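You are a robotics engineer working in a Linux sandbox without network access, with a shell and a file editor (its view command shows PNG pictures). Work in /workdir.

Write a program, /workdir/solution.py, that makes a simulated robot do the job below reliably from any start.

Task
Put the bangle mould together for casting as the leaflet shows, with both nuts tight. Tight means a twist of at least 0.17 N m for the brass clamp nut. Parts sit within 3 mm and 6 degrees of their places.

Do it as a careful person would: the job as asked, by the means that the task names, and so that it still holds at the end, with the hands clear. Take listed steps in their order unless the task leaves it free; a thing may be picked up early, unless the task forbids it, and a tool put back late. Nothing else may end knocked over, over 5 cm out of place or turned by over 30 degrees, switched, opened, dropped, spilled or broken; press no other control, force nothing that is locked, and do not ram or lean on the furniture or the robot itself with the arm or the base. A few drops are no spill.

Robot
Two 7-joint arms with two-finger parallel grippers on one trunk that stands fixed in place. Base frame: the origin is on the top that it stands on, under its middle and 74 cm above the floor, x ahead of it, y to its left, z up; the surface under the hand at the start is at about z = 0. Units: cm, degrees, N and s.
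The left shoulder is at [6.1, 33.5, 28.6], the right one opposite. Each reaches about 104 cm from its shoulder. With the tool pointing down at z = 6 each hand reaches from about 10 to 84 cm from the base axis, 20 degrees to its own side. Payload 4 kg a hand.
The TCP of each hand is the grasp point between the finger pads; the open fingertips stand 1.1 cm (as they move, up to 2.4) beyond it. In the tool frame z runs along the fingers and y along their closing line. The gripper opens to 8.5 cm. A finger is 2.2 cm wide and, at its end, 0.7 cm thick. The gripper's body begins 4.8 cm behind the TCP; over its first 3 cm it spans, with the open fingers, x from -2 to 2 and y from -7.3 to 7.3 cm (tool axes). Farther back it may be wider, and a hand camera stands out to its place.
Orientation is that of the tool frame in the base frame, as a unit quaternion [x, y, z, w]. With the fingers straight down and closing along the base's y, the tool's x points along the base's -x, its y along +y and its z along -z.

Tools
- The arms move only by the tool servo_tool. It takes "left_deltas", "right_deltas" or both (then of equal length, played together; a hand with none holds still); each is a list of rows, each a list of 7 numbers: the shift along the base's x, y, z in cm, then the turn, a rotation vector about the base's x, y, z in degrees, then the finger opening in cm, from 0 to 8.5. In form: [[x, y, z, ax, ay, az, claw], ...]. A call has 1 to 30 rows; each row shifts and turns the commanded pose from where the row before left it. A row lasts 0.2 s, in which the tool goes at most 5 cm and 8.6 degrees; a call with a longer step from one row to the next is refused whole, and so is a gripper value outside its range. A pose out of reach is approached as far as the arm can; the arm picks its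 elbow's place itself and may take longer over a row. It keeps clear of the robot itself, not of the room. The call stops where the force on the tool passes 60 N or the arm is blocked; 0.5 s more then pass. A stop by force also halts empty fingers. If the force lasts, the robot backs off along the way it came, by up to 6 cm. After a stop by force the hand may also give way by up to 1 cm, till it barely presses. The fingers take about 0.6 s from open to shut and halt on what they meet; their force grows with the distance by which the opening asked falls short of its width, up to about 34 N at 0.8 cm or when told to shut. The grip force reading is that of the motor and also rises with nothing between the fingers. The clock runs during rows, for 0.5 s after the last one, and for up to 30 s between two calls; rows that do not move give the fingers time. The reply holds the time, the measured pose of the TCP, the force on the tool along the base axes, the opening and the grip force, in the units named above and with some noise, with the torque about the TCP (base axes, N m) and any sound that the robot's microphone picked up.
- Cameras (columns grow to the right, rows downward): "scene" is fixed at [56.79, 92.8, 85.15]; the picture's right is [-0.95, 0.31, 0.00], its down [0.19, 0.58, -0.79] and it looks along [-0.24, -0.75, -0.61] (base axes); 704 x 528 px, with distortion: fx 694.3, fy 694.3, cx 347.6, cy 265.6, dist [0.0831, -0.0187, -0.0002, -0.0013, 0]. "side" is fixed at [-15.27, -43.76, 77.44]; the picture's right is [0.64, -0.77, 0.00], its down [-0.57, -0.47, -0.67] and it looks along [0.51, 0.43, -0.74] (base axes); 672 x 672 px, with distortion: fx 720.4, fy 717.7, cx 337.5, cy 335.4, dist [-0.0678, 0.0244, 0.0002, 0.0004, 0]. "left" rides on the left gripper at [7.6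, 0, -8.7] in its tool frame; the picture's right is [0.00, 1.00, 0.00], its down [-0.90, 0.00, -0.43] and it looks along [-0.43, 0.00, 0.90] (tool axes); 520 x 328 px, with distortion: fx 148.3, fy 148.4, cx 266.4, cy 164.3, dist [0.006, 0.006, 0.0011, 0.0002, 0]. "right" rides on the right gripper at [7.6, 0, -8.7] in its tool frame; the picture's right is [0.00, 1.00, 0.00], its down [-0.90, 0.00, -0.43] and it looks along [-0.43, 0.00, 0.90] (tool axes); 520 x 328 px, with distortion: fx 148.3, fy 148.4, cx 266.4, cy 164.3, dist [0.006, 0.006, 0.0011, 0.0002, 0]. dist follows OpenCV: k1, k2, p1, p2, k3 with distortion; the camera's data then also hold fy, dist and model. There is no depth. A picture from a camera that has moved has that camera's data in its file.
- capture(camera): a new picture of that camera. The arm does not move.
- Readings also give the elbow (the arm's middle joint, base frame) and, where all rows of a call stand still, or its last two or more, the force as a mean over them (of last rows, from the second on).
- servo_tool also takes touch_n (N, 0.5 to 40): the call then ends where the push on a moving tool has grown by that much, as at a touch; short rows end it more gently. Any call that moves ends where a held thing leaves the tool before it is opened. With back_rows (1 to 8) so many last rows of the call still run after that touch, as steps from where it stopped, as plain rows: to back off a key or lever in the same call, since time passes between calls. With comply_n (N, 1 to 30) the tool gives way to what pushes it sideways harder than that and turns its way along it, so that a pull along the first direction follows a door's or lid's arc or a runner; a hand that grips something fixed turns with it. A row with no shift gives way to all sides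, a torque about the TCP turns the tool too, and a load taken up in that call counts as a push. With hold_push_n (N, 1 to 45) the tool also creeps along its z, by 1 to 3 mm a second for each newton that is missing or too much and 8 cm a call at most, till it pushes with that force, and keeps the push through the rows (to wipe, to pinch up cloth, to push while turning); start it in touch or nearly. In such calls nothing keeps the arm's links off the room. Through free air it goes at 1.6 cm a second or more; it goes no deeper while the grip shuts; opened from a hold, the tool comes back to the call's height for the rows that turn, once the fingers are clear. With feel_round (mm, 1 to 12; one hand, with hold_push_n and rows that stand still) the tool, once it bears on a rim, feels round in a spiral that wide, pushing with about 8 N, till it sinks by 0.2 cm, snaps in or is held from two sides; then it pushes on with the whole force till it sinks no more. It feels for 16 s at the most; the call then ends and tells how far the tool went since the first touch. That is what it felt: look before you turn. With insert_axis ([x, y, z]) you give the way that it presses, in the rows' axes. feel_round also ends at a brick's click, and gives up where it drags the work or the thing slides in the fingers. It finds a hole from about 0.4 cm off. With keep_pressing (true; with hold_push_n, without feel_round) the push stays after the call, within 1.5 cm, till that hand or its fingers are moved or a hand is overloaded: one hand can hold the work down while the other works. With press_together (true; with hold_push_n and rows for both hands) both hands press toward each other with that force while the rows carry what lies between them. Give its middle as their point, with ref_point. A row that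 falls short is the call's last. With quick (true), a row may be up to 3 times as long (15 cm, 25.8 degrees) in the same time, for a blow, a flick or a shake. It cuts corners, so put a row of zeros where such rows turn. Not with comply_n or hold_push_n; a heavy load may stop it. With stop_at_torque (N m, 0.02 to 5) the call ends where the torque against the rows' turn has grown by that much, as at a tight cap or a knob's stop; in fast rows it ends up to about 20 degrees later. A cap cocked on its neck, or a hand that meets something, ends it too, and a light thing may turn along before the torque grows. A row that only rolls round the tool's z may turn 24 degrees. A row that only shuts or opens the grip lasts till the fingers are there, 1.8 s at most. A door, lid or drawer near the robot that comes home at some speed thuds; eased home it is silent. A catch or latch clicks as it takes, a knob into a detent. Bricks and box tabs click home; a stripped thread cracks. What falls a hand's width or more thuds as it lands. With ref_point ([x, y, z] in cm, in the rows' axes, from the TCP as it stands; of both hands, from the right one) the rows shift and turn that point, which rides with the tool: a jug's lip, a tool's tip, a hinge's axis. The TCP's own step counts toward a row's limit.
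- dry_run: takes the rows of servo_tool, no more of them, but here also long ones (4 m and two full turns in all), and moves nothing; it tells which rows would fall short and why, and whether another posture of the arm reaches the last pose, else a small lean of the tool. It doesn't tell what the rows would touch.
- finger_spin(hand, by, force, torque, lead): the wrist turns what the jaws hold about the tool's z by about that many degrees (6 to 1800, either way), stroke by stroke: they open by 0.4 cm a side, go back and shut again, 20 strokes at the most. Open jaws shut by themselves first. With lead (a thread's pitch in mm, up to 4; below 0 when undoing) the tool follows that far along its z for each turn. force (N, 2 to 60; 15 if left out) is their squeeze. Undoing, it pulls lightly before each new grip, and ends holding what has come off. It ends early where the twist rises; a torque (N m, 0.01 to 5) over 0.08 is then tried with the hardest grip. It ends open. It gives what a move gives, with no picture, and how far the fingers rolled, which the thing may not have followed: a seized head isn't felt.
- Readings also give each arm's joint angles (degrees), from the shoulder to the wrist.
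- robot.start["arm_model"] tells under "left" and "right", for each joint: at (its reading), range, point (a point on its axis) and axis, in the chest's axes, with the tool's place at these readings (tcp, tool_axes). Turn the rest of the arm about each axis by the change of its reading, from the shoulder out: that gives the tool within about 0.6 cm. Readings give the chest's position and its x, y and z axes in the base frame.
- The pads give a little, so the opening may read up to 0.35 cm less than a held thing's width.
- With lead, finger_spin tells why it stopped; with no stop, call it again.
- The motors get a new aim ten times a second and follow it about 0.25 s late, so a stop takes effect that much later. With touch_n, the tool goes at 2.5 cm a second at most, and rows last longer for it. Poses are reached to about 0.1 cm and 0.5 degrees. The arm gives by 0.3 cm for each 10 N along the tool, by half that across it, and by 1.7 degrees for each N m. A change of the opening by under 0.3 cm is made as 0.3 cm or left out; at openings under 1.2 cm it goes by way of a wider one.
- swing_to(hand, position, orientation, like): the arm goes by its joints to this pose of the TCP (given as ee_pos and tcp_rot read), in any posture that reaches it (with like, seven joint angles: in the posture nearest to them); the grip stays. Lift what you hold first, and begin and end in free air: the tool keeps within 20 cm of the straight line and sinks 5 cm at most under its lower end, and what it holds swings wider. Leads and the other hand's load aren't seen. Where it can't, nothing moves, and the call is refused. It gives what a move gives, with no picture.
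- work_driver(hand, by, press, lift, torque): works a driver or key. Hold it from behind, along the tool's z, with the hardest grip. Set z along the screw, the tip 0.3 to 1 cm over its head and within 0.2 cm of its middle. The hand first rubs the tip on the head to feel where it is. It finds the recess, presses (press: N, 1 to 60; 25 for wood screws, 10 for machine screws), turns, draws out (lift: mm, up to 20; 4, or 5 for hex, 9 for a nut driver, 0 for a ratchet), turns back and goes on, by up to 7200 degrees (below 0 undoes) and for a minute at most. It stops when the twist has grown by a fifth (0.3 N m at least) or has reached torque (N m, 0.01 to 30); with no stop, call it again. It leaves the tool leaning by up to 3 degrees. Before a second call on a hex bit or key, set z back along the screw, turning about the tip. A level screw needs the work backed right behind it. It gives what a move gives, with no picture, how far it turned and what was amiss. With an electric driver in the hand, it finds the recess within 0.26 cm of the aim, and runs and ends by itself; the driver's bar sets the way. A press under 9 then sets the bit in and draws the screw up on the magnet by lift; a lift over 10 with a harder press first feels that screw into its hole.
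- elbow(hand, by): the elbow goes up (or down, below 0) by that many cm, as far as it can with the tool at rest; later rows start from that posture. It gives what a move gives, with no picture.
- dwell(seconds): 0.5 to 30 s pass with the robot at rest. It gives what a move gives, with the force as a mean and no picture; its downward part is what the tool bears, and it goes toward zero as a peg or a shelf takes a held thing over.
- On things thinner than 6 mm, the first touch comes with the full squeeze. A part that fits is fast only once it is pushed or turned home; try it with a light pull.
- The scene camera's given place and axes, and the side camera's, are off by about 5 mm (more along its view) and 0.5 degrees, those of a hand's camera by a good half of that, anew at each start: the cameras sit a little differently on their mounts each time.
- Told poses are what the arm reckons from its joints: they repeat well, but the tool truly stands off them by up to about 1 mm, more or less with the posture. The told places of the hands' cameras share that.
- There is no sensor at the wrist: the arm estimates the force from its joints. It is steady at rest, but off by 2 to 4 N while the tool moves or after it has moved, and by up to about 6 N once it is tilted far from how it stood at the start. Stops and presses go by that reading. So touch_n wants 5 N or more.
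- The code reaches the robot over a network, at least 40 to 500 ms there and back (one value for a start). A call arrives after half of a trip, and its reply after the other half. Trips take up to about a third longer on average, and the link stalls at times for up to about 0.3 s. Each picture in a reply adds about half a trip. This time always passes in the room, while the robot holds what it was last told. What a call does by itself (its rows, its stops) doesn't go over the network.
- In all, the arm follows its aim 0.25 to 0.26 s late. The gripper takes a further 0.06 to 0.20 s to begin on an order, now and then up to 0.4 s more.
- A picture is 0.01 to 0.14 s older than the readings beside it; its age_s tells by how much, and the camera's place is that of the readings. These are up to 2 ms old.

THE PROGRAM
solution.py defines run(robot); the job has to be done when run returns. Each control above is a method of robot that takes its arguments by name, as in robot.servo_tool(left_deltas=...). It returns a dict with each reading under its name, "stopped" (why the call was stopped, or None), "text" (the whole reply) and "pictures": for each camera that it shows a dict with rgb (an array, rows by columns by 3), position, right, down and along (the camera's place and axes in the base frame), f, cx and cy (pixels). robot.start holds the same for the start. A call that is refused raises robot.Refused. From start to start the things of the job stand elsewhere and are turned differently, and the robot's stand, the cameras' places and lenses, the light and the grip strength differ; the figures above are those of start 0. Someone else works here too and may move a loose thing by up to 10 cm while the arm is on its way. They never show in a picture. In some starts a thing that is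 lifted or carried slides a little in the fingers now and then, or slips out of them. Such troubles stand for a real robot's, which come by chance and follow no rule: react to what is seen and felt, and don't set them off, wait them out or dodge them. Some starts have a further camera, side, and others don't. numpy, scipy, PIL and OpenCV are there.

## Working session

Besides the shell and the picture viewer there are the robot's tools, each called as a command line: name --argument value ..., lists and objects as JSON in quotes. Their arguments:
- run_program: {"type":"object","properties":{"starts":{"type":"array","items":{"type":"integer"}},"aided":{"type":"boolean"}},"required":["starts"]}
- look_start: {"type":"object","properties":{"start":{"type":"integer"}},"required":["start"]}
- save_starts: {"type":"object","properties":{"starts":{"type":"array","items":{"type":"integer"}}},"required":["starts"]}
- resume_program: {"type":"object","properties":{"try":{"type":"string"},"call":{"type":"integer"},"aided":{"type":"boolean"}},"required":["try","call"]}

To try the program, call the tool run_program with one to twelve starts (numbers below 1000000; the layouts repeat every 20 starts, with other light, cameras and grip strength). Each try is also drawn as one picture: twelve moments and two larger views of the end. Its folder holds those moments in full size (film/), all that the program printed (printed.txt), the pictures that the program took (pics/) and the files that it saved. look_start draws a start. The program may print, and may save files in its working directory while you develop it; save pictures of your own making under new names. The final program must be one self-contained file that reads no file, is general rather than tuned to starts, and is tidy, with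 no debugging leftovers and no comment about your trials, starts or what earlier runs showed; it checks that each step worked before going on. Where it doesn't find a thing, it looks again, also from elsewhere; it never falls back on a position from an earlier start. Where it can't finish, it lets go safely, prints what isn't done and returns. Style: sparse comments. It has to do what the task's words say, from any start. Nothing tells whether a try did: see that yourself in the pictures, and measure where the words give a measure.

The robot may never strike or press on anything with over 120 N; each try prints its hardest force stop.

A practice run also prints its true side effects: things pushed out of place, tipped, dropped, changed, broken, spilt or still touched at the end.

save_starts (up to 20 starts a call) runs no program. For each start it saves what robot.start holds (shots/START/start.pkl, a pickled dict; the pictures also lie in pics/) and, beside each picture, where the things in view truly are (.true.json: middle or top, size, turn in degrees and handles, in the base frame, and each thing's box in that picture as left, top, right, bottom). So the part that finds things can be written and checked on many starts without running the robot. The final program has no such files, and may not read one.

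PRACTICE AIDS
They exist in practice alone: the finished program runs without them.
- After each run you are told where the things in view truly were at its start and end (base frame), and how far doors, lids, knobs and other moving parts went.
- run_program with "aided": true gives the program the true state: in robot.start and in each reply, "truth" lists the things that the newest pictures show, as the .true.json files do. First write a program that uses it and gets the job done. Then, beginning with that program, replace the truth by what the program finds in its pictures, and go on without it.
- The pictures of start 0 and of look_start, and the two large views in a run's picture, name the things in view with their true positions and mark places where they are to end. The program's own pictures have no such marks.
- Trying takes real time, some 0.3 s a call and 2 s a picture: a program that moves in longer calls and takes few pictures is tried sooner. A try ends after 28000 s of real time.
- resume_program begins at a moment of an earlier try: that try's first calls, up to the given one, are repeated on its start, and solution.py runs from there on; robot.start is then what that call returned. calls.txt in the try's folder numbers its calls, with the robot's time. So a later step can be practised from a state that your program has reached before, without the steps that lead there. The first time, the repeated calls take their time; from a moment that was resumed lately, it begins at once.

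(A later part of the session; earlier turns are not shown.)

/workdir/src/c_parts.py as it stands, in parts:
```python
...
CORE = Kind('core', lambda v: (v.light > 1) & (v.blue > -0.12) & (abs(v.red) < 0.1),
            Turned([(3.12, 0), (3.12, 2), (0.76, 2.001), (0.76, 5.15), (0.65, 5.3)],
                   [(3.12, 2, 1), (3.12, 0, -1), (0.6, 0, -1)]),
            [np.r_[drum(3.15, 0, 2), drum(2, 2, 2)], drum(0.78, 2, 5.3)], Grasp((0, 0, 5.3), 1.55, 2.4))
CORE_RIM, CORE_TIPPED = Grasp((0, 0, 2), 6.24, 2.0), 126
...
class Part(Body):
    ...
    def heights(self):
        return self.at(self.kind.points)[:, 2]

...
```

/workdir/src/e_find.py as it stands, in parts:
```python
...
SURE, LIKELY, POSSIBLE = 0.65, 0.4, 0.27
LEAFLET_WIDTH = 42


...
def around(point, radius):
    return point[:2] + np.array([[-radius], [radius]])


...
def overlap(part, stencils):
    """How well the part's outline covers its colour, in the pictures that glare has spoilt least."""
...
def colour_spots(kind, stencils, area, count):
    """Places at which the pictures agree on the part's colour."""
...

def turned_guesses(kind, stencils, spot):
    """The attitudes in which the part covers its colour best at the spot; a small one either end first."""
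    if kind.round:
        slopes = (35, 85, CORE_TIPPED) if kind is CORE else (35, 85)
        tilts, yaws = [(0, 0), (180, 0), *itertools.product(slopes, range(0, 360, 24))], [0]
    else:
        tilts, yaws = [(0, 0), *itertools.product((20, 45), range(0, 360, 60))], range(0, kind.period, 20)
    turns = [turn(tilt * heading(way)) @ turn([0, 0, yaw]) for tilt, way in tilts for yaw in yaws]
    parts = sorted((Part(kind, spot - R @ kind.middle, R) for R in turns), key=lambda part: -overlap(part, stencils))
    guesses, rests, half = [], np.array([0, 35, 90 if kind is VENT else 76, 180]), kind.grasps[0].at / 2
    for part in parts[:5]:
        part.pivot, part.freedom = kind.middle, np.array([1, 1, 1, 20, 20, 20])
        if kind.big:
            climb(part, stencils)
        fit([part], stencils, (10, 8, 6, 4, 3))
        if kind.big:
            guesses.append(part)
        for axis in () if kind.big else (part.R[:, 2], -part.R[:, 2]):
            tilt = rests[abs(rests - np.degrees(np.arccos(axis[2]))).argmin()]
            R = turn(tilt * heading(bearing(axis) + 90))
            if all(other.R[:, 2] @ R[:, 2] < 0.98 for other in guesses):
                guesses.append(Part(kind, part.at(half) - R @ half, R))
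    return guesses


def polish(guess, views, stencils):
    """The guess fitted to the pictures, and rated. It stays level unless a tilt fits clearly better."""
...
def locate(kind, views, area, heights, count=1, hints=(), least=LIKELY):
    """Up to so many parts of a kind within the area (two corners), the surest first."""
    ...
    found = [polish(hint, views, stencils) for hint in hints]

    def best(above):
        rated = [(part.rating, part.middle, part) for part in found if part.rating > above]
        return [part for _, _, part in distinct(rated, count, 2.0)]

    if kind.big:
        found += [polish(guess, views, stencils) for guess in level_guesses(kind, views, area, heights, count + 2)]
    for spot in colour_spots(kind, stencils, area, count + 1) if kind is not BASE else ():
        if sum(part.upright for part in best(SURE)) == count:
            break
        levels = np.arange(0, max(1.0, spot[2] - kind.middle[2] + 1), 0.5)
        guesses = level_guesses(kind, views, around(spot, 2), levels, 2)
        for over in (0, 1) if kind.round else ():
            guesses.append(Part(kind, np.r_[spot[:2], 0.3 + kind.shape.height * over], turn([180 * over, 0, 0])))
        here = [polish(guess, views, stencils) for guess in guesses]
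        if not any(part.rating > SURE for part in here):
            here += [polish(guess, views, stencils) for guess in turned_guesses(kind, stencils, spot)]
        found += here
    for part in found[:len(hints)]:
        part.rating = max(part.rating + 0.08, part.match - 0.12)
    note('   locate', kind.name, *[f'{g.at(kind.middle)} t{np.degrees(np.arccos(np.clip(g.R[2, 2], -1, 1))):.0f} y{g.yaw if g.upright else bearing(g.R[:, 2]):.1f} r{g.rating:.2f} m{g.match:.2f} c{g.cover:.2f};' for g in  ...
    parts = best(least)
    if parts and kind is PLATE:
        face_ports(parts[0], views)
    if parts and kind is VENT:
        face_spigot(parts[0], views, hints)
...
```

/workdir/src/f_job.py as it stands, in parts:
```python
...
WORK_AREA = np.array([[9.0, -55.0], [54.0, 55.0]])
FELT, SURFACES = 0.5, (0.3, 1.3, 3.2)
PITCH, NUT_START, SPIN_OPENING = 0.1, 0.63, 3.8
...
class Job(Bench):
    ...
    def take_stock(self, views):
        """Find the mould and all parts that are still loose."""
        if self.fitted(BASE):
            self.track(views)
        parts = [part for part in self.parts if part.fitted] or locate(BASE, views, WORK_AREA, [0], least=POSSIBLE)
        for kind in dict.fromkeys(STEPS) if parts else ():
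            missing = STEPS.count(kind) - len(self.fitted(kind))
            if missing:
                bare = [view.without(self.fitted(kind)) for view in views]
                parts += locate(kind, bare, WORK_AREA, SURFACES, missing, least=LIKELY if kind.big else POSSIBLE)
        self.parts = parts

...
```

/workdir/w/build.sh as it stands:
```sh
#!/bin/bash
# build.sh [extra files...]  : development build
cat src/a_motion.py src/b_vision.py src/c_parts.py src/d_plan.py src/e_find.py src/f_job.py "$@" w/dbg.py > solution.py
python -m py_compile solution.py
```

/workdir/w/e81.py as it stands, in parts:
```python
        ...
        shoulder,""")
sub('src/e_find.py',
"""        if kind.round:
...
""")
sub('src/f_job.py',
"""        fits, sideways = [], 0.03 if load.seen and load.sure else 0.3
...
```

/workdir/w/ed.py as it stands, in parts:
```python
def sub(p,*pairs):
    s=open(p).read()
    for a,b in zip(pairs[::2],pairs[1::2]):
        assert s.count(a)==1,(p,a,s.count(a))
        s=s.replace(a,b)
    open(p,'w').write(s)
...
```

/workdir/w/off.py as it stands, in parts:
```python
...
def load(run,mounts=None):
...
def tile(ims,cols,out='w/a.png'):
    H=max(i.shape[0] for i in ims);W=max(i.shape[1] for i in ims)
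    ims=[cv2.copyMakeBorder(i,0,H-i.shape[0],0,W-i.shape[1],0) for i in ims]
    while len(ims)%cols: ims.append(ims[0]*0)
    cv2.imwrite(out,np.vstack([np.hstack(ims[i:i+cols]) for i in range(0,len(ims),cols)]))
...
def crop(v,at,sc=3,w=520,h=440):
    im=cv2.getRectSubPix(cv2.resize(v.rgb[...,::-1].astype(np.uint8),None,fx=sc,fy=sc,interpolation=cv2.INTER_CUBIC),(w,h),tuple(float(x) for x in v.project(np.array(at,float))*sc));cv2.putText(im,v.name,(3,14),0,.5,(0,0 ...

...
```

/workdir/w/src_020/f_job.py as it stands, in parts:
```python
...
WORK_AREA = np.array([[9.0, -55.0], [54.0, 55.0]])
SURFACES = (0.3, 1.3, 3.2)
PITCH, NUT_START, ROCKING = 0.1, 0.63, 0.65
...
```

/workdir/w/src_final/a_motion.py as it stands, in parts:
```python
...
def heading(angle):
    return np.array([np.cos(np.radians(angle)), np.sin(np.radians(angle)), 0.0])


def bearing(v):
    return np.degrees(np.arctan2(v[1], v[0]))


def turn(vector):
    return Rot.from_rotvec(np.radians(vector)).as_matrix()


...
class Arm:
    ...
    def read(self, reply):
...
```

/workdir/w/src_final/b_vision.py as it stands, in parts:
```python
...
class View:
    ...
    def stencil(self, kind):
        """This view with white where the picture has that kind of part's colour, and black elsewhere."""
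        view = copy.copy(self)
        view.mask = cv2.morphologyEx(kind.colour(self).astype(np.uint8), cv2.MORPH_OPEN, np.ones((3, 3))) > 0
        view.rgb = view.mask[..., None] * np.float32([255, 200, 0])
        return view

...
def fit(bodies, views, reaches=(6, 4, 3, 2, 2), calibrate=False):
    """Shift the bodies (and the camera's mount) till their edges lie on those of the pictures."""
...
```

```bash
cd /workdir; cat w/off.py w/dbg.py; ls runs | tail -30; ls runs/051_start187 runs/051_start187/pics | head -80; cat w/t87.py w/t86.py
```

```text
import sys,glob,pickle,json,types,os,time
for _f in 'a_motion b_vision c_parts d_plan e_find f_job'.split(): exec(open(f'src/{_f}.py').read())
np.set_printoptions(suppress=True,precision=3,linewidth=170)
def load(run,mounts=None):
    d=glob.glob(f'runs/{run}*')[0] if '_' not in run else 'runs/'+run
    log=pickle.load(open(d+'/log.pkl','rb'))
    rob=types.SimpleNamespace(start=log[0][2]);arms={}
    for h in('left','right'):
        a=arms[h]=Arm(rob,h,[])
        for l in open(d+('/debug.txt' if os.path.exists(d+'/debug.txt') else '/printed.txt')):
            if l.startswith('calib '+h): a.mount=np.array(l.split('[')[1].split(']')[0].split(),float);a.calibrated=True
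    files=[f for f in sorted(glob.glob(d+'/pics/*.png'),key=lambda f:int(f.split('/')[-1].split('_')[0])) if '/000_' not in f];V={}
    files=files[-sum(len(o['pictures']) for _,_,o in log[1:]):]
    for i,(name,kw,o) in enumerate(log[1:],1):
        if 't' in o:
            for a in arms.values(): a.read(o)
        for cam,pic in o['pictures'].items():
            f=files.pop(0)
            if cam in arms:
                pic=dict(pic,rgb=cv2.imread(f)[...,::-1]);v=View(arms[cam],pic);v.name=f'{i}';v.call=i;v.truth=o.get('truth');v.pic=pic;V[i]=v
    return arms,V,log
def draw(v,bodies,sc=3,crop=None,hand=False,at=None):
    im=v.rgb[...,::-1].astype(np.uint8).copy()
    if hand: im[~v.clear]=im[~v.clear]//2+np.array([90,0,0],np.uint8)
    im=cv2.resize(im,None,fx=sc,fy=sc,interpolation=cv2.INTER_CUBIC);U=[]
    for b in bodies:
        P,T=b.shape.outline((v.camera()[0]-b.p)@b.R);uv=(v.project(b.at(P))+.5)*sc-.5;U.append(uv)
        for u in uv: cv2.circle(im,tuple(np.round(u*16).astype(int).tolist()),14,(255,0,255) if len(U)%2 else (255,255,0),-1,cv2.LINE_AA,4)
    if crop:
        c=(np.vstack(U).min(0)+np.vstack(U).max(0))/2 if at is None else v.project(np.array(at,float))*sc;im=cv2.getRectSubPix(im,(crop,crop),(float(round(c[0])),float(round(c[1]))))
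    cv2.putText(im,v.name,(3,14),0,.5,(0,0,255),1);return im
def rect(v,o,ex,ey,w,h,ppc=60,grid=1):
    a=np.arange(-w/2,w/2,1/ppc);b=np.arange(h/2,-h/2,-1/ppc);A,B=np.meshgrid(a,b)
    uv=v.project(np.array(o,float)+A[...,None]*np.array(ex)+B[...,None]*np.array(ey)).astype(np.float32)
    im=np.clip(cv2.remap(v.rgb,uv,None,cv2.INTER_CUBIC),0,255)[...,::-1].astype(np.uint8).copy()
    if grid:
        for i in np.arange(-20,20,grid):
            for j in np.arange(-20,20,grid):
                cv2.drawMarker(im,(int(round((i+w/2)*ppc)),int(round((h/2-j)*ppc))),(255,255,0) if i and j else (255,0,255),cv2.MARKER_CROSS,5,1)
    cv2.putText(im,v.name,(3,14),0,.5,(0,0,255),1);return im
def sidev(v,o,axis,w,h,ppc=80,grid=.5):
    axis=np.array(axis,float);ex=unit(np.cross(o-v.camera()[0],axis));return rect(v,o,ex,axis,w,h,ppc,grid)
def tile(ims,cols,out='w/a.png'):
    H=max(i.shape[0] for i in ims);W=max(i.shape[1] for i in ims)
    ims=[cv2.copyMakeBorder(i,0,H-i.shape[0],0,W-i.shape[1],0) for i in ims]
    while len(ims)%cols: ims.append(ims[0]*0)
    cv2.imwrite(out,np.vstack([np.hstack(ims[i:i+cols]) for i in range(0,len(ims),cols)]))
def tune(make,x0,bodies,names,sc=5,crop=300):
    def cost(x):
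        c=0;sh=make(x)
        for b,vs in bodies:
            for v in vs:
                P,T=sh.outline((v.camera()[0]-b.p)@b.R);t,n,f,s=v.edges(b.at(P),T@b.R.T,3,sh.channels)
                r=((v.project(b.at(P))-t)*n).sum(1);c+=np.mean(np.where(f,np.log1p((r/.6)**2),2.5)[s])
        return c
    x=np.array(x0,float)
    for it in range(4):
        for b,vs in bodies: b.shape=make(x);fit([b],vs,(4,3,2))
        for i in range(len(x)):
            d=np.array([-.1,-.05,-.02,0,.02,.05,.1])/(1+(it>=2));x[i]+=d[np.argmin([cost(x+np.eye(len(x))[i]*k) for k in d])]
    print(dict(zip(names.split(),x.round(3).tolist())),[(b.p,round(b.match,2)) for b,_ in bodies])
    return [draw(v,[b],sc,crop) for b,vs in bodies for v in vs]
K={'mould base plate':BASE,'mould core':CORE,'pink half shell':SHELL,'blue mould plate':PLATE,'brass clamp nut':NUT,'green vent tube':VENT,'orange pouring cone':CONE}
def topart(t):
    k=K[t['name']];R=turn([0,0,t['yaw']]);c=np.array(t['centre'],float)
    if t['tilt']>20: R=turn([0,0,t['yaw']+90])@turn([0,t['tilt'],0])
    return Part(k,c-R@[2.9*(k is SHELL),0,t['size'][2]/2],R)
LAY=pickle.load(open('w/layouts.pkl','rb'))
def truth(n): return [topart(t) for t in LAY[n%20] if t['name'] in K]
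def survey(n): return load(f'01{4 if n<30 else 5}_start{n}')
note=print
def crop(v,at,sc=3,w=520,h=440):
    im=cv2.getRectSubPix(cv2.resize(v.rgb[...,::-1].astype(np.uint8),None,fx=sc,fy=sc,interpolation=cv2.INTER_CUBIC),(w,h),tuple(float(x) for x in v.project(np.array(at,float))*sc));cv2.putText(im,v.name,(3,14),0,.5,(0,0,255),1);return im

WALL=[58,63,53,63,58,53,53,63,67,48,58,53,53,67,58,63,63,53,58,58]
def room(job,n):
    L=[t for t in LAY[n%20] if t['name']=='leaflet'][0];f=np.array(L['centre'])*[1,1,0]-9.65*heading(L['yaw']+90);d=21*heading(L['yaw']+180)
    job.leaflet=np.array([f-d,f+d]);job.sides=[min(65,120-WALL[n%20]),min(65,WALL[n%20]-1)]


_log = open('debug.txt', 'w', buffering=1)
def note(*a):
    print(*a, file=_log)


class Spy:
    def __init__(self, robot):
        self._r = robot; self.start = robot.start; self.Refused = robot.Refused; self.log = [('start', {}, self.slim(robot.start))]
    def slim(self, o):
        o = dict(o); o['pictures'] = {k: {a: b for a, b in v.items() if a != 'rgb'} for k, v in o.get('pictures', {}).items()}; return o
    def __getattr__(self, name):
        def call(**kw):
            o = getattr(self._r, name)(**kw)
            self.log.append((name, kw, self.slim(o)))
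            h = kw.get('hand') or ('left' if 'left_deltas' in kw else 'right')
            if 't' in o:
                extra = [l for l in o['text'].split('\n') if not l.startswith(('t:', 'left_', 'right_', 'chest', 'left joints', 'right joints'))]
                note(f"  #{len(self.log) - 1} {o['t']} {name} {h[0]}", {k: v for k, v in kw.items() if 'deltas' not in k and k not in ('hand', 'like', 'orientation')} or '', o[h + '_ee_pos'], 'F', o[h + '_contact_force'], 'T', o[h + '_wrist_torque'], 'w', o[h + '_gripper_width'], o[h + '_grip_force'], 'J', [round(j) for j in o[h + '_joint angles']], *extra)
            else:
                note(f"  #{len(self.log) - 1} {name} {kw if name == 'capture' else o['text']}")
            return o
        return call
    def save(self):
        import pickle
        pickle.dump(self.log, open('log.pkl', 'wb'))


_run = run
def run(robot):
    np.set_printoptions(suppress=True, precision=2, linewidth=160)
    spy = Spy(robot)
    try:
        _run(spy)
    finally:
        spy.save()
048_start157
048_start158
048_start159
048_start163
048_start164
048_start171
048_start174
049_start160
049_start161
049_start162
049_start165
049_start166
049_start167
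049_start168
049_start169
049_start170
049_start172
049_start178
049_start179
050_start180
050_start181
050_start182
050_start183
050_start184
050_start185
050_start186
050_start187
050_start188
050_start189
051_start187
runs/051_start187:
calls.txt
debug.txt
film
film.png
log.pkl
pics
printed.txt
solution.py

runs/051_start187/pics:
088_left.json
088_left.png
089_right.json
089_right.png
096_left.json
096_left.png
098_left.json
098_left.png
101_left.json
101_left.png
103_right.json
103_right.png
105_right.json
105_right.png
107_right.json
107_right.png
110_left.json
110_left.png
112_left.json
112_left.png
115_left.json
115_left.png
117_left.json
117_left.png
121_right.json
121_right.png
124_right.json
124_right.png
126_right.json
126_right.png
128_right.json
128_right.png
132_left.json
132_left.png
134_left.json
134_left.png
136_left.json
136_left.png
140_right.json
140_right.png
142_right.json
142_right.png
144_right.json
144_right.png
147_left.json
147_left.png
149_left.json
149_left.png
151_left.json
151_left.png
154_right.json
154_right.png
156_right.json
156_right.png
158_right.json
158_right.png
162_left.json
162_left.png
164_left.json
164_left.png
166_left.json
166_left.png
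169_left.json
169_left.png
171_left.json
171_left.png
173_left.json
173_left.png
181_left.json
import sys,glob,re,numpy as np
np.set_printoptions(suppress=True,precision=2)
for pat in sys.argv[1:]:
  for d in sorted(glob.glob(f'runs/{pat}*')):
    L=[l for l in open(d+'/debug.txt').read().split('\n') if not l.startswith('  #')]
    for i,l in enumerate(L):
        if l.startswith(('PLACE pouring','PLACE vent','PLACE nut')):
            pose=np.array(l.split('[')[1].split(']')[0].split(),float);tr=[x for x in L[i-3:i] if 'track' in x][-1];low=[];nxt=None
            for x in L[i+1:]:
                if 'lowered' in x: low.append(x)
                if 'track' in x: nxt=x;break
            if not low or not nxt: continue
            v=lambda x:np.array(x.split('[')[1].split(']')[0].split(),float)
            a=np.radians(pose[3]);M=np.array([[np.cos(a),np.sin(a),0],[-np.sin(a),np.cos(a),0]])
            if len(low)>1 or abs(v(tr)).max()>.17:print(d[5:],l[6:10],'tries',len(low),'yaw',pose[3],'lean',pose[4],'shift',M@v(low[-1]),'track',M@v(tr),tr.split(']')[1],'| next',M@v(nxt),nxt.split(']')[1])
exec(open('w/off.py').read())
arms,V,log=load('044_start132')
job=Job(types.SimpleNamespace(start=log[0][2]))
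for name,ks in (('s1',[217,219,221,224,226,228]),('close',[230,232,234]),('s2',[237,239,241,244,246,248]),('s3',[251,253,255,257,259,261]),('c2',[263,265,267])):
    views=[V[k] for k in ks];print(name)
    locate(PLATE,views,WORK_AREA if name[0]=='s' else around(np.array([29,8.4,0]),13),SURFACES)
    b=Part(BASE,[23.87,8.8,0],turn([0,0,175]));job.parts=[b,Part(CORE,b.at([0,0,1.2]),b.R),Part(SHELL,b.at([0,0,1.2]),b.R),Part(SHELL,b.at([0,0,1.2]),b.R@turn([0,0,180]))]
    for p in job.parts: p.fitted=True
    try: job.track(views)
    except Trouble as e: print(e)
```

```bash
cd /workdir; cat > w/t90.py <<'E'
exec(open('w/off.py').read())
arms,V,log=load('051_start187')
print(sorted(V))
ax=turn(111*heading(48.9+90))
true=Part(CORE,np.array([36.42,8.83,2.98])-ax@CORE.middle,ax)
print(true.R[:,2], true.heights.min())
S={'s1':[8,10,12,14,16,18],'s2':[38,40,42,45,47,49],'s3':[51,53,55,58,60,62]}
ims=[]
for name,ks in S.items():
    ks=[k if k in V else min(V,key=lambda j:abs(j-k)) for k in ks]
    views=[V[k] for k in ks];print(name,ks)
    st=[v.stencil(CORE) for v in views]
    g=polish(Part(CORE,true.p,true.R),views,st);print('  true',g.middle,g.rating,g.match,g.cover)
    print('  spots',[s for s in colour_spots(CORE,st,WORK_AREA,4)])
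    t=time.time();locate(CORE,views,WORK_AREA,SURFACES);print(time.time()-t)
    for v,s in list(zip(views,st))[:4]:
        im=crop(v,true.middle,3,330,300);m=crop(s,true.middle,3,330,300);ims+=[cv2.addWeighted(im,.75,m,.25,0)]
tile(ims,4)
E
python w/t90.py
```

```text
[1, 2, 8, 10, 12, 14, 16, 18, 20, 22, 24, 26, 29, 31, 33, 35, 38, 40, 42, 45, 47, 49, 51, 53, 55, 58, 60, 62, 65, 67, 69, 71, 73, 75, 82, 91, 93, 95, 101, 103, 106, 108, 110, 112, 118, 120, 122]
[ 0.614  0.704 -0.358] 0.05062411004937584
s1 [8, 10, 12, 14, 16, 18]
  true [36.426  8.842  2.863] 0.7441599855205007 0.7578507294981156 0.7315462801119254
  spots [array([37.736,  0.095,  0.6  ]), array([35.832,  8.364,  4.63 ]), array([ 9.03 , 31.25 ,  5.889]), array([43.09 , 17.429,  1.356])]
   locate core [35.792  8.035  4.1  ] t8 y1.1 r0.39 m0.42 c0.64; [35.824  7.881  3.425] t48 y-91.4 r0.36 m0.39 c0.66;
14.384175300598145
s2 [38, 40, 42, 45, 47, 49]
  true [36.431  8.875  2.894] 0.7948510266875766 0.8097133905893324 0.7256881804912205
  spots [array([ 50.153, -10.575,   6.896]), array([49.89 ,  8.639,  6.896]), array([35.892,  7.657,  5.637]), array([49.116, -3.364,  7.4  ])]
   locate core [51.74  -9.754  6.07 ] t69 y-174.3 r0.26 m0.30 c0.61; [51.542 -9.683  6.343] t70 y176.1 r0.26 m0.30 c0.61;
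12.850543022155762
s3 [51, 53, 55, 58, 60, 62]
  true [36.447  8.829  2.941] 0.7188727451828791 0.7587454685711792 0.6006363830584998
  spots [array([36.199, 36.161,  0.6  ]), array([38.417, 17.703,  3.622]), array([53.542, -0.169,  7.4  ]), array([ 53.84 , -15.68 ,   5.637])]
   locate core [35.423  7.668  5.035] t0 y0.0 r0.42 m0.48 c0.53; [36.715 35.816  1.997] t0 y-0.0 r0.41 m0.46 c0.51;
11.549232482910156
```

View /workdir/w/a.png

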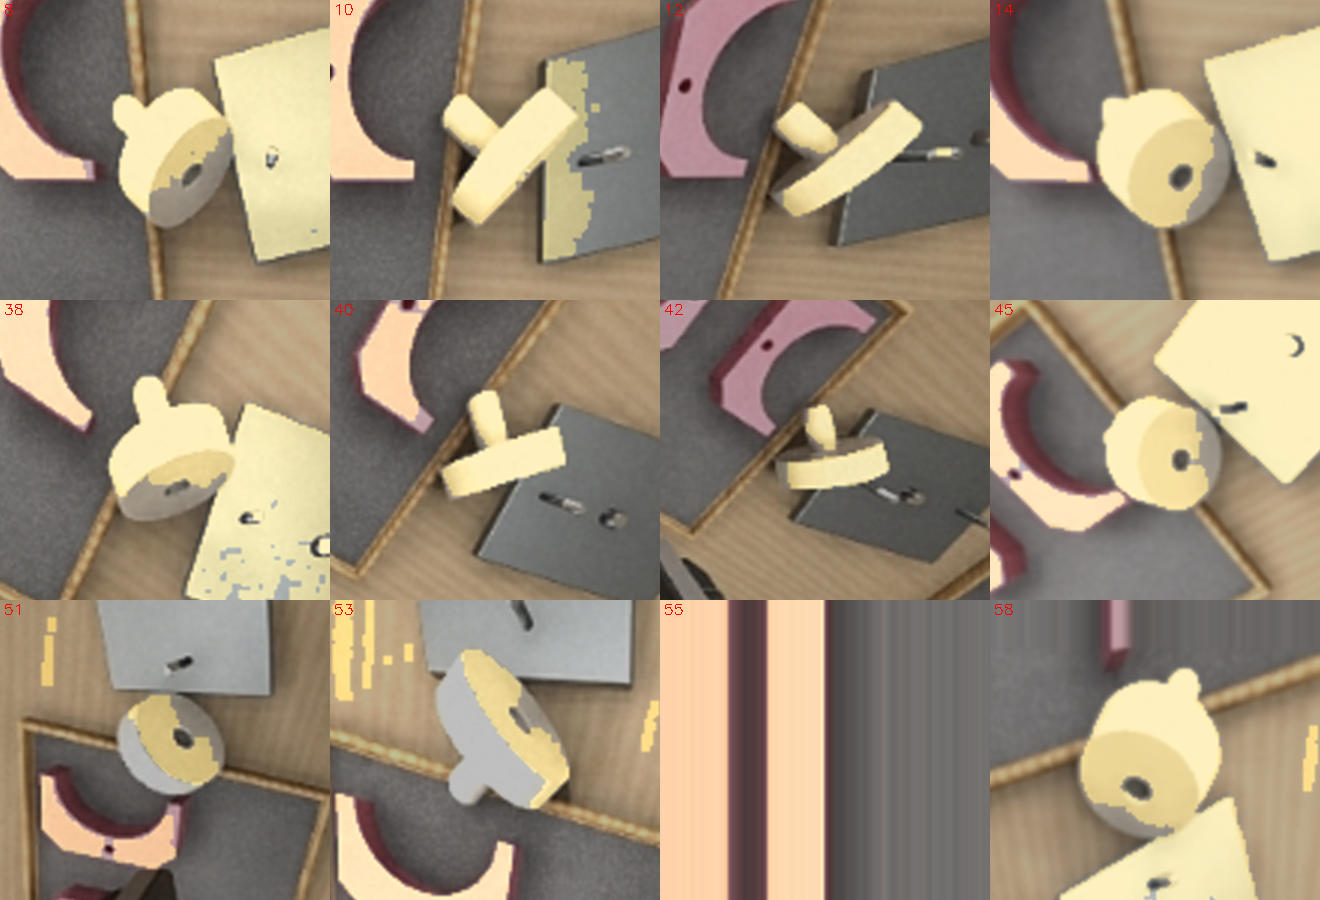

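```bash
cd /workdir; cat > w/t91.py <<'E'
exec(open('w/off.py').read())
arms,V,log=load('051_start187')
S={'s1':[8,10,12,14,16,18],'s2':[38,40,42,45,47,49],'s3':[51,53,55,58,60,62],'c':[65,67,69]}
def tg(kind, views, stencils, spot):
    parts=[]
    for tilt,way in itertools.product((35,85,126),range(0,360,24)):
        R=turn(tilt*heading(way));p=Part(kind,spot-R@kind.middle,R);p.p[2]-=p.heights.min()-0.3;parts.append(p)
    parts.sort(key=lambda part:-overlap(part,stencils))
    out=[]
    for i,p in enumerate(parts[:12]):
        p.pivot,p.freedom=kind.middle,np.array([1,1,1,20,20,20.])
        t0=np.degrees(np.arccos(p.R[2,2])),bearing(p.R[:,2]);o=overlap(p,stencils)
        fit([p],views,(10,8,6,4,3))
        g=polish(p,views,stencils)
        print('    ',i,np.round(t0),round(o,2),p.middle,round(np.degrees(np.arccos(g.R[2,2]))),round(bearing(g.R[:,2])),round(g.rating,2))
for name,ks in S.items():
    views=[V[k] for k in ks];print(name,ks)
    st=[v.stencil(CORE) for v in views]
    for s in colour_spots(CORE,st,WORK_AREA,4):
        if np.hypot(*(s[:2]-[36.4,8.8]))<4:
            print('  spot',s);tg(CORE,views,st,s)
E
python w/t91.py
```

```text
s1 [8, 10, 12, 14, 16, 18]
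  spot [35.832  8.364  4.63 ]
     0 [ 35. -90.] 0.67 [35.825  8.001  3.677] 30 -94 0.37
     1 [  35. -114.] 0.66 [35.595  7.842  3.804] 31 -123 0.38
     2 [ 35. -66.] 0.65 [35.84   8.051  3.667] 29 -96 0.37
     3 [126.  54.] 0.64 [36.422  8.85   2.893] 109 48 0.79
     4 [  35. -138.] 0.63 [35.585  7.821  3.832] 32 -121 0.39
     5 [126.  30.] 0.63 [36.422  8.849  2.894] 109 48 0.79
     6 [ 85. -90.] 0.63 [35.929  8.198  2.56 ] 75 -88 0.05
     7 [126. 174.] 0.62 [35.612  8.492  2.876] 131 164 0.3
     8 [ 35. -42.] 0.62 [36.034  8.143  3.752] 24 -84 0.36
     9 [ 85. -66.] 0.62 [36.159  8.198  2.594] 72 -77 -0.01
     10 [  85. -138.] 0.61 [35.159  7.412  3.531] 71 -131 0.63
     11 [85. 78.] 0.61 [36.208  8.737  3.331] 109 48 0.73
s2 [38, 40, 42, 45, 47, 49]
  spot [35.892  7.657  5.637]
     0 [ 85. -90.] 0.58 [35.922  7.592  3.151] 77 -86 0.37
     1 [ 35. -90.] 0.57 [35.732  7.792  3.905] 33 -114 0.44
     2 [  85. -114.] 0.56 [35.295  7.419  3.609] 70 -131 0.65
     3 [ 85. -66.] 0.56 [36.11   8.094  2.921] 70 -79 0.18
     4 [ 35. -66.] 0.56 [35.85   7.86   3.845] 33 -108 0.43
     5 [  35. -114.] 0.56 [35.65   7.741  3.883] 36 -113 0.42
     6 [ 85. -42.] 0.54 [36.232  8.255  2.829] 71 -74 0.09
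     7 [126.  30.] 0.53 [36.423  8.881  2.916] 109 48 0.82
     8 [  85. -138.] 0.53 [35.157  7.456  3.572] 71 -131 0.66
     9 [ 35. -42.] 0.53 [35.939  7.85   4.142] 24 -67 0.42
     10 [  35. -138.] 0.53 [35.592  7.768  3.904] 37 -118 0.43
     11 [126.  54.] 0.53 [36.423  8.879  2.913] 109 48 0.82
s3 [51, 53, 55, 58, 60, 62]
c [65, 67, 69]
```

```bash
cd /workdir; ls runs | wc -l; du -sh runs; for f in runs/*/debug.txt; do grep -H "locate core" $f | awk -F'] ' '{split($2,a," "); t=substr(a[1],2); r=substr(a[3],2); if (t+0>3 && r+0>0.5) print $0}' | cut -c1-140; done | head -40
```

```text
191
5.5G	runs
runs/036_start60/debug.txt:   locate core [33.94  4.36  3.87] t13 y0.4 r0.83 m0.90 c0.73; [35.71 29.51  2.58] t0 y0.0 r-0.01 m0.38 c0.15;
runs/036_start60/debug.txt:   locate core [33.96  4.35  3.84] t13 y-0.6 r1.01 m0.91 c0.91; [33.96  4.35  3.84] t13 y-0.7 r1.01 m0.91 c0.91;
runs/037_start46/debug.txt:   locate core [26.85 11.93  2.67] t15 y0.1 r0.82 m0.88 c0.80; [39.89 33.97  2.33] t0 y0.0 r0.18 m0.36 c0.32;
runs/037_start46/debug.txt:   locate core [26.84 11.92  2.74] t15 y1.9 r0.99 m0.90 c0.83; [26.84 11.92  2.74] t15 y1.9 r0.99 m0.90 c0.83;
runs/043_start102/debug.txt:   locate core [28.71 17.23  2.85] t18 y-0.8 r0.84 m0.90 c0.81; [33.09 35.86  2.2 ] t4 y0.1 r-0.10 m0.48 c0.04;
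runs/043_start102/debug.txt:   locate core [28.71 17.24  2.86] t18 y-1.2 r0.95 m0.87 c0.82; [28.71 17.24  2.86] t18 y-1.2 r0.95 m0.87 c0.82;
runs/046_start150/debug.txt:   locate core [26.37  8.26  2.78] t16 y-0.5 r0.74 m0.82 c0.67; [29.98 16.35  2.41] t0 y-0.0 r-0.15 m0.39 c0.02;
runs/046_start150/debug.txt:   locate core [26.4   8.33  2.65] t16 y-0.7 r0.78 m0.90 c0.19; [26.4   8.33  2.65] t16 y-0.7 r0.78 m0.90 c0.19;
runs/051_start187/debug.txt:   locate core [36.44  8.86  3.04] t111 y48.6 r0.82 m0.81 c0.86; [36.43  8.85  3.03] t111 y48.5 r0.81 m0.80 c0.8
runs/051_start187/debug.txt:   locate core [36.42  8.83  2.98] t111 y48.9 r0.95 m0.86 c0.86; [36.42  8.83  2.98] t111 y48.9 r0.95 m0.86 c0.8
```

```bash
cd /workdir; cat w/ed.py; cat > /tmp/e.py <<'E'
exec(open('w/ed.py').read())
import re
p='src/e_find.py';s=open(p).read()
old=s[s.index('def turned_guesses'):s.index('    guesses, rests, half =')]
new='''def tipped_guesses(stencils, spot):
    """Ways in which the core may lie on the table at the spot; its white is too patchy to fit it by colour."""
    turns = [turn(tilt * heading(way)) for tilt in (35, 85, CORE_TIPPED) for way in range(0, 360, 24)]
    parts = [Part(CORE, spot - R @ CORE.middle, R) for R in turns]
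    for part in parts:
        part.p[2] -= part.heights.min() - FELT / 2
    return sorted(parts, key=lambda part: -overlap(part, stencils))[:12]


def turned_guesses(kind, stencils, spot):
    """The attitudes in which the part covers its colour best at the spot; a small one either end first."""
    if kind is CORE:
        return tipped_guesses(stencils, spot)
    if kind.round:
        tilts, yaws = [(0, 0), (180, 0), *itertools.product((35, 85), range(0, 360, 24))], [0]
    else:
        tilts, yaws = [(0, 0), *itertools.product((20, 45), range(0, 360, 60))], range(0, kind.period, 20)
    turns = [turn(tilt * heading(way)) @ turn([0, 0, yaw]) for tilt, way in tilts for yaw in yaws]
    parts = sorted((Part(kind, spot - R @ kind.middle, R) for R in turns), key=lambda part: -overlap(part, stencils))
'''
s=s.replace(old,new)
s=s.replace("colour_spots(kind, stencils, area, count + 1) if","colour_spots(kind, stencils, area, count + 1 + 2 * (kind is CORE)) if")
s=s.replace("LEAFLET_WIDTH = 42\n","FELT, LEAFLET_WIDTH = 0.5, 42\n")
open(p,'w').write(s)
p='src/f_job.py';s=open(p).read()
s=s.replace("FELT, SURFACES = 0.5, (0.3, 1.3, 3.2)","SURFACES = (0.3, 1.3, 3.2)")
s=s.replace("missing, least=LIKELY if kind.big else POSSIBLE)","missing, least=POSSIBLE)")
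open(p,'w').write(s)
E
python /tmp/e.py
cat > w/t92.py <<'E'
exec(open('w/off.py').read())
import re
for run in sys.argv[1:]:
    arms,V,log=load(run)
    L=open(f'runs/{run}/debug.txt').read().split('\n');last=0
    for l in L:
        if l.startswith('  #'): last=int(l.split()[0][1:])
        if 'locate core' in l:
            ks=[k for k in sorted(V) if k<=last]
            close=V[ks[-1]].tool_p[2]<18
            if close and last<40: ks=[k for k in ks if V[k].tool_p[2]>18][-6:];close=False
            views=[V[k] for k in ks[-3 if close else -6:]]
            c=np.array(l.split('[')[1].split(']')[0].split(),float)
            if close and float(l.split('] t')[1].split()[0])<3: continue
            print(run,last,'close' if close else 'far','OLD',l[14:120]);t=time.time()
            locate(CORE,views,around(c+[3,-4,0],13) if close else WORK_AREA,{0.3} if close else SURFACES);print('      ',round(time.time()-t,1))
E
python w/t92.py 051_start187 036_start60 046_start150
```

```text
def sub(p,*pairs):
    s=open(p).read()
    for a,b in zip(pairs[::2],pairs[1::2]):
        assert s.count(a)==1,(p,a,s.count(a))
        s=s.replace(a,b)
    open(p,'w').write(s)
def between(p,a,b,new):
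    s=open(p).read();assert s.count(a)==1,(a,s.count(a));i=s.index(a);j=s.index(b,i+1) if b else len(s)
    open(p,'w').write(s[:i]+new+s[j:])
051_start187 35 far OLD  [35.88  8.36  3.48] t0 y0.0 r0.33 m0.37 c0.61; [ 7.68 33.2   2.33] t0 y0.0 r0.30 m0.34 c0.60;
   locate core [36.422  8.851  2.895] t109 y48.5 r0.73 m0.80 c0.74; [36.423  8.851  2.896] t109 y48.5 r0.73 m0.80 c0.74;
       41.3
051_start187 49 far OLD  [51.52 -9.51  6.71] t65 y175.9 r0.29 m0.33 c0.61; [51.67 -9.75  6.17] t70 y-179.3 r0.24 m0.28 c0.61;
   locate core [36.425  8.882  2.915] t109 y48.4 r0.77 m0.84 c0.73; [36.424  8.882  2.914] t109 y48.4 r0.76 m0.84 c0.73;
       29.4
051_start187 62 far OLD  [37.84 16.75  4.86] t52 y91.9 r0.44 m0.48 c0.60; [35.42  7.66  5.03] t0 y0.0 r0.42 m0.48 c0.53;
   locate core [35.423  7.668  5.035] t0 y0.0 r0.42 m0.48 c0.53; [35.964 36.311  2.213] t126 y38.5 r0.41 m0.49 c0.51;
       27.5
051_start187 69 close OLD  [36.44  8.86  3.04] t111 y48.6 r0.82 m0.81 c0.86; [36.43  8.85  3.03] t111 y48.5 r0.81 m0.80 c0.86;
   locate core [36.34   8.755  3.079] t114 y46.8 r0.64 m0.69 c0.86; [36.318  8.748  3.124] t116 y46.2 r0.62 m0.67 c0.84;
       14.8
051_start187 75 close OLD  [36.42  8.83  2.98] t111 y48.9 r0.95 m0.86 c0.86; [36.42  8.83  2.98] t111 y48.9 r0.95 m0.86 c0.86;
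   locate core [36.519  8.96   2.365] t0 y0.0 r0.31 m0.36 c0.56; [36.196  7.489  2.257] t126 y-70.5 r0.31 m0.35 c0.56;
       13.6
036_start60 33 far OLD  [22.71 24.29  2.43] t0 y-0.0 r0.86 m0.86 c0.82; [35.75 29.98  2.57] t0 y0.0 r-0.14 m0.42 c0.01;
   locate core [22.711 24.287  2.428] t0 y-0.0 r0.86 m0.86 c0.82; [35.749 29.963  2.592] t0 y0.0 r-0.13 m0.42 c0.01;
       2.2
036_start60 70 far OLD  [33.94  4.36  3.87] t13 y0.4 r0.83 m0.90 c0.73; [35.71 29.51  2.58] t0 y0.0 r-0.01 m0.38 c0.15;
   locate core [33.944  4.356  3.877] t13 y0.4 r0.83 m0.90 c0.73; [35.712 29.503  2.581] t0 y0.0 r-0.01 m0.38 c0.15;
       1.7
036_start60 77 close OLD  [33.96  4.35  3.84] t13 y-0.6 r1.01 m0.91 c0.91; [33.96  4.35  3.84] t13 y-0.7 r1.01 m0.91 c0.91;
   locate core [33.963  4.345  3.844] t13 y0.4 r0.88 m0.92 c0.91; [42.063 10.128  2.603] t0 y-0.0 r-0.24 m0.29 c0.02;
       0.7
046_start150 33 far OLD  [18.79 24.29  2.4 ] t0 y0.0 r0.76 m0.76 c0.80; [30.35 16.22  2.51] t0 y-0.0 r-0.18 m0.37 c0.01;
   locate core [18.784 24.271  2.414] t0 y0.0 r0.77 m0.77 c0.80; [30.36  16.216  2.513] t0 y-0.0 r-0.18 m0.37 c0.01;
       2.3
046_start150 70 far OLD  [26.37  8.26  2.78] t16 y-0.5 r0.74 m0.82 c0.67; [29.98 16.35  2.41] t0 y-0.0 r-0.15 m0.39 c0.02;
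   locate core [26.372  8.263  2.782] t16 y-0.5 r0.74 m0.82 c0.67; [29.978 16.345  2.41 ] t0 y-0.0 r-0.15 m0.40 c0.02;
       2.2
046_start150 77 close OLD  [26.4   8.33  2.65] t16 y-0.7 r0.78 m0.90 c0.19; [26.4   8.33  2.65] t16 y-0.7 r0.78 m0.90 c0.19;
   locate core [26.387  8.325  2.664] t15 y-0.4 r0.54 m0.93 c0.19; [26.387  8.325  2.664] t15 y-0.4 r0.54 m0.93 c0.19;
       18.4
```

```bash
cd /workdir; diff w/src_final/e_find.py src/e_find.py; diff w/src_final/f_job.py src/f_job.py
```

```text
6c6
< LEAFLET_WIDTH = 42
---
> FELT, LEAFLET_WIDTH = 0.5, 42
99a100,108
> def tipped_guesses(stencils, spot):
>     """Ways in which the core may lie on the table at the spot; its white is too patchy to fit it by colour."""
>     turns = [turn(tilt * heading(way)) for tilt in (35, 85, CORE_TIPPED) for way in range(0, 360, 24)]
>     parts = [Part(CORE, spot - R @ CORE.middle, R) for R in turns]
>     for part in parts:
>         part.p[2] -= part.heights.min() - FELT / 2
>     return sorted(parts, key=lambda part: -overlap(part, stencils))[:12]
> 
> 
101c110,112
<     """The attitudes in which the part covers its colour best at the spot; a round one either end first."""
---
>     """The attitudes in which the part covers its colour best at the spot; a small one either end first."""
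>     if kind is CORE:
>         return tipped_guesses(stencils, spot)
114c125
<         if not kind.round:
---
>         if kind.big:
116c127
<         for axis in (part.R[:, 2], -part.R[:, 2]) if kind.round else ():
---
>         for axis in () if kind.big else (part.R[:, 2], -part.R[:, 2]):
182c193
<     for spot in colour_spots(kind, stencils, area, count + 1) if kind is not BASE else ():
---
>     for spot in colour_spots(kind, stencils, area, count + 1 + 2 * (kind is CORE)) if kind is not BASE else ():
7c7
< FELT, SURFACES = 0.5, (0.3, 1.3, 3.2)
---
> SURFACES = (0.3, 1.3, 3.2)
211c211
<                 parts += locate(kind, bare, WORK_AREA, SURFACES, missing, least=LIKELY if kind.big else POSSIBLE)
---
>                 parts += locate(kind, bare, WORK_AREA, SURFACES, missing, least=POSSIBLE)
302c302
<         arm.load.follow(arm.p, arm.R)
---
>         arm.load.leave(arm.p, arm.R)
312,313c312,314
<                 load.follow(pose[:3], frame(*pose[3:]))
<                 options.append((cost + min(50, self.plan(load.part, self.seats(load.kind)[-1])[0]), pose, joints))
---
>                 load.leave(pose[:3], frame(*pose[3:]))
>                 seat = None if load.part.tipped else self.seats(load.kind)[-1]
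>                 options.append((cost + min(50, self.plan(load.part, seat)[0]), pose, joints))
```

```bash
cd /workdir; cat > /tmp/e.py <<'E'
exec(open('w/ed.py').read())
sub('src/e_find.py','''def tipped_guesses(stencils, spot):
    """Ways in which the core may lie on the table at the spot; its white is too patchy to fit it by colour."""
    turns = [turn(tilt * heading(way)) for tilt in (35, 85, CORE_TIPPED) for way in range(0, 360, 24)]
    parts = [Part(CORE, spot - R @ CORE.middle, R) for R in turns]
    for part in parts:
        part.p[2] -= part.heights.min() - FELT / 2
    return sorted(parts, key=lambda part: -overlap(part, stencils))[:12]
''','''def tipped_guesses(views, stencils, spot):
    """Ways in which the core may lie at the spot; its white is too patchy to fit it by colour."""
    turns = [turn(tilt * heading(way)) for tilt in (35, 85, CORE_TIPPED) for way in range(0, 360, 24)]
    parts = [Part(CORE, spot - R @ CORE.middle, R) for R in turns]
    for part in parts:
        part.p[2] -= part.heights.min() - FELT / 2
        part.pivot, part.freedom = CORE.middle, np.array([1, 1, 1, 20, 20, 20])
    parts = sorted(parts, key=lambda part: -overlap(part, stencils))[:12]
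    fit(parts, views, (14, 10, 8, 6, 4))
    return sorted(parts, key=lambda part: -part.match)[:4]
''','''    if kind is CORE:
        return tipped_guesses(stencils, spot)
''','','''            here += [polish(guess, views, stencils) for guess in turned_guesses(kind, stencils, spot)]
''','''            guesses = tipped_guesses(views, stencils, spot) if kind is CORE else turned_guesses(kind, stencils, spot)
            here += [polish(guess, views, stencils) for guess in guesses]
''')
E
python /tmp/e.py; python w/t92.py 051_start187
```

```text
051_start187 35 far OLD  [35.88  8.36  3.48] t0 y0.0 r0.33 m0.37 c0.61; [ 7.68 33.2   2.33] t0 y0.0 r0.30 m0.34 c0.60;
   locate core [36.421  8.851  2.892] t109 y48.4 r0.79 m0.81 c0.74; [36.422  8.85   2.896] t109 y48.4 r0.79 m0.80 c0.74;
       31.7
051_start187 49 far OLD  [51.52 -9.51  6.71] t65 y175.9 r0.29 m0.33 c0.61; [51.67 -9.75  6.17] t70 y-179.3 r0.24 m0.28 c0.61;
   locate core [36.424  8.882  2.916] t109 y48.4 r0.82 m0.84 c0.73; [36.424  8.881  2.915] t109 y48.4 r0.82 m0.83 c0.73;
       25.7
051_start187 62 far OLD  [37.84 16.75  4.86] t52 y91.9 r0.44 m0.48 c0.60; [35.42  7.66  5.03] t0 y0.0 r0.42 m0.48 c0.53;
   locate core [37.872 16.724  4.683] t52 y95.1 r0.43 m0.47 c0.60; [35.423  7.668  5.035] t0 y0.0 r0.42 m0.48 c0.53;
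       24.4
051_start187 69 close OLD  [36.44  8.86  3.04] t111 y48.6 r0.82 m0.81 c0.86; [36.43  8.85  3.03] t111 y48.5 r0.81 m0.80 c0.86;
   locate core [36.447  8.86   3.009] t110 y48.9 r0.85 m0.83 c0.85; [36.447  8.857  3.009] t110 y48.8 r0.84 m0.83 c0.85;
       12.5
051_start187 75 close OLD  [36.42  8.83  2.98] t111 y48.9 r0.95 m0.86 c0.86; [36.42  8.83  2.98] t111 y48.9 r0.95 m0.86 c0.86;
   locate core [35.374  7.609  2.781] t114 y-129.2 r0.40 m0.44 c0.59; [35.384  7.603  2.681] t114 y-129.3 r0.39 m0.43 c0.59;
       14.8
```

```bash
cd /workdir; cat > w/t93.py <<'E'
exec(open('w/off.py').read())
arms,V,log=load('051_start187')
ax=turn(111*heading(48.9+90))
true=Part(CORE,np.array([36.42,8.83,2.98])-ax@CORE.middle,ax)
views=[V[k] for k in (71,73,75)];st=[v.stencil(CORE) for v in views]
for s in colour_spots(CORE,st,around(true.middle+[3,-4,0],13),4):
    print(s,[(g.middle,round(np.degrees(np.arccos(g.R[2,2]))),round(bearing(g.R[:,2])),round(g.match,2)) for g in tipped_guesses(views,st,s)][:2])
tile([cv2.addWeighted(crop(v,true.middle,2,440,400),.75,crop(s,true.middle,2,440,400),.25,0) for v,s in zip(views,st)],3)
E
python w/t93.py
```

```text
[52.239 -7.658  5.637] [(array([52.136, -7.199,  3.941]), 84, -106, np.float64(0.29)), (array([52.803, -7.659,  2.816]), 128, 135, np.float64(0.26))]
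[36.459  7.438  1.356] [(array([35.421,  7.593,  2.601]), 114, -128, np.float64(0.38)), (array([35.385,  7.6  ,  2.741]), 114, -130, np.float64(0.38))]
[50.836  0.701  6.896] [(array([50.995,  1.208,  2.937]), 123, 169, np.float64(0.28)), (array([50.78 ,  0.342,  3.766]), 40, -64, np.float64(0.28))]
[40.495  0.789  1.607] [(array([40.284,  0.499,  2.258]), 124, 63, np.float64(0.23)), (array([40.352, -0.007,  1.799]), 50, -31, np.float64(0.23))]
```

View /workdir/w/a.png

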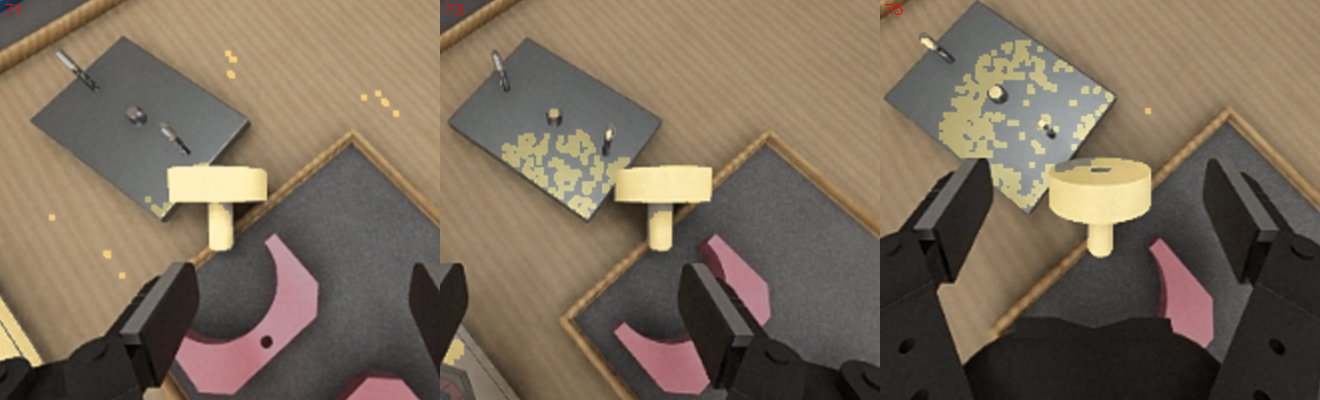

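```bash
cd /workdir; python w/t20.py 2>&1 | tail -45; w/build.sh
```

```text
[[-175.0, 175.0], [-126.0, 126.0], [-175.0, 175.0], [2.0, 145.0], [-175.0, 175.0], [-117.0, 117.0], [-175.0, 175.0]]
0 core l15 | half l0 | half l0 | plat r0 | nut r0 | nut r5 | vent r15 | pour r0
1 core l10 | half l0 | half l0 | plat r0 | nut r15 | nut r15 | vent r0 | pour r0
2 core l25 | half l15 | half l5 | plat r0 | nut r5 | nut r20 | vent r15 | pour r5
3 core l0 | half l0 | half l0 | plat r0 | nut r0 | nut r10 | vent r-40 | pour r0
4 core l5 | half l0 | half l0 | plat r0 | nut r0 | nut r5 | vent r20 | pour r-20
5 core l25 | half l5 | half l5 | plat r0 | nut r0 | nut r0 | vent r0 | pour r10
6 core l5 | half l0 | half l0 | plat r0 | nut r0 | nut r0 | vent r5 | pour r0
7 core l0 | half l0 | half l0 | plat r0 | nut r0 | nut r0 | vent r0 | pour r0
8 core l0 | half l0 | half l0 | plat r0 | nut r0 | nut r10 | vent r0 | pour r0
9 core l25 | half l5 | half l5 | plat r0 | nut r10 | nut r20 | vent r0 | pour r0
10 core l20 | half l0 | half l5 | plat r0 | nut r10 | nut r20 | vent r25 | pour r0
11 core l25 | half l5 | half l5 | plat r0 | nut r0 | nut r15 | vent r-40 | pour r30
12 core l25 | half l0 | half l5 | plat r0 | nut r0 | nut r5 | vent r5 | pour r30
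13 core l0 | half l0 | half l0 | plat r0 | nut r10 | nut r20 | vent r0 | pour r10
14 core l10 | half l0 | half l0 | plat r0 | nut r10 | nut r10 | vent r0 | pour r-35
15 core l15 | half l0 | half l0 | plat r5 | nut r15 | nut r20 | vent r0 | pour r10
16 core l0 | half l0 | half l0 | plat r0 | nut r0 | nut r20 | vent r10 | pour r0
17 core l15 | half l0 | half l0 | plat r0 | nut r0 | nut r15 | vent r0 | pour r10
18 core l20 | half l0 | half l5 | plat r0 | nut r15 | nut r25 | vent r10 | pour r5
19 core l25 | half l5 | half l15 | plat r0 | nut r0 | nut r15 | vent r10 | pour r10
```

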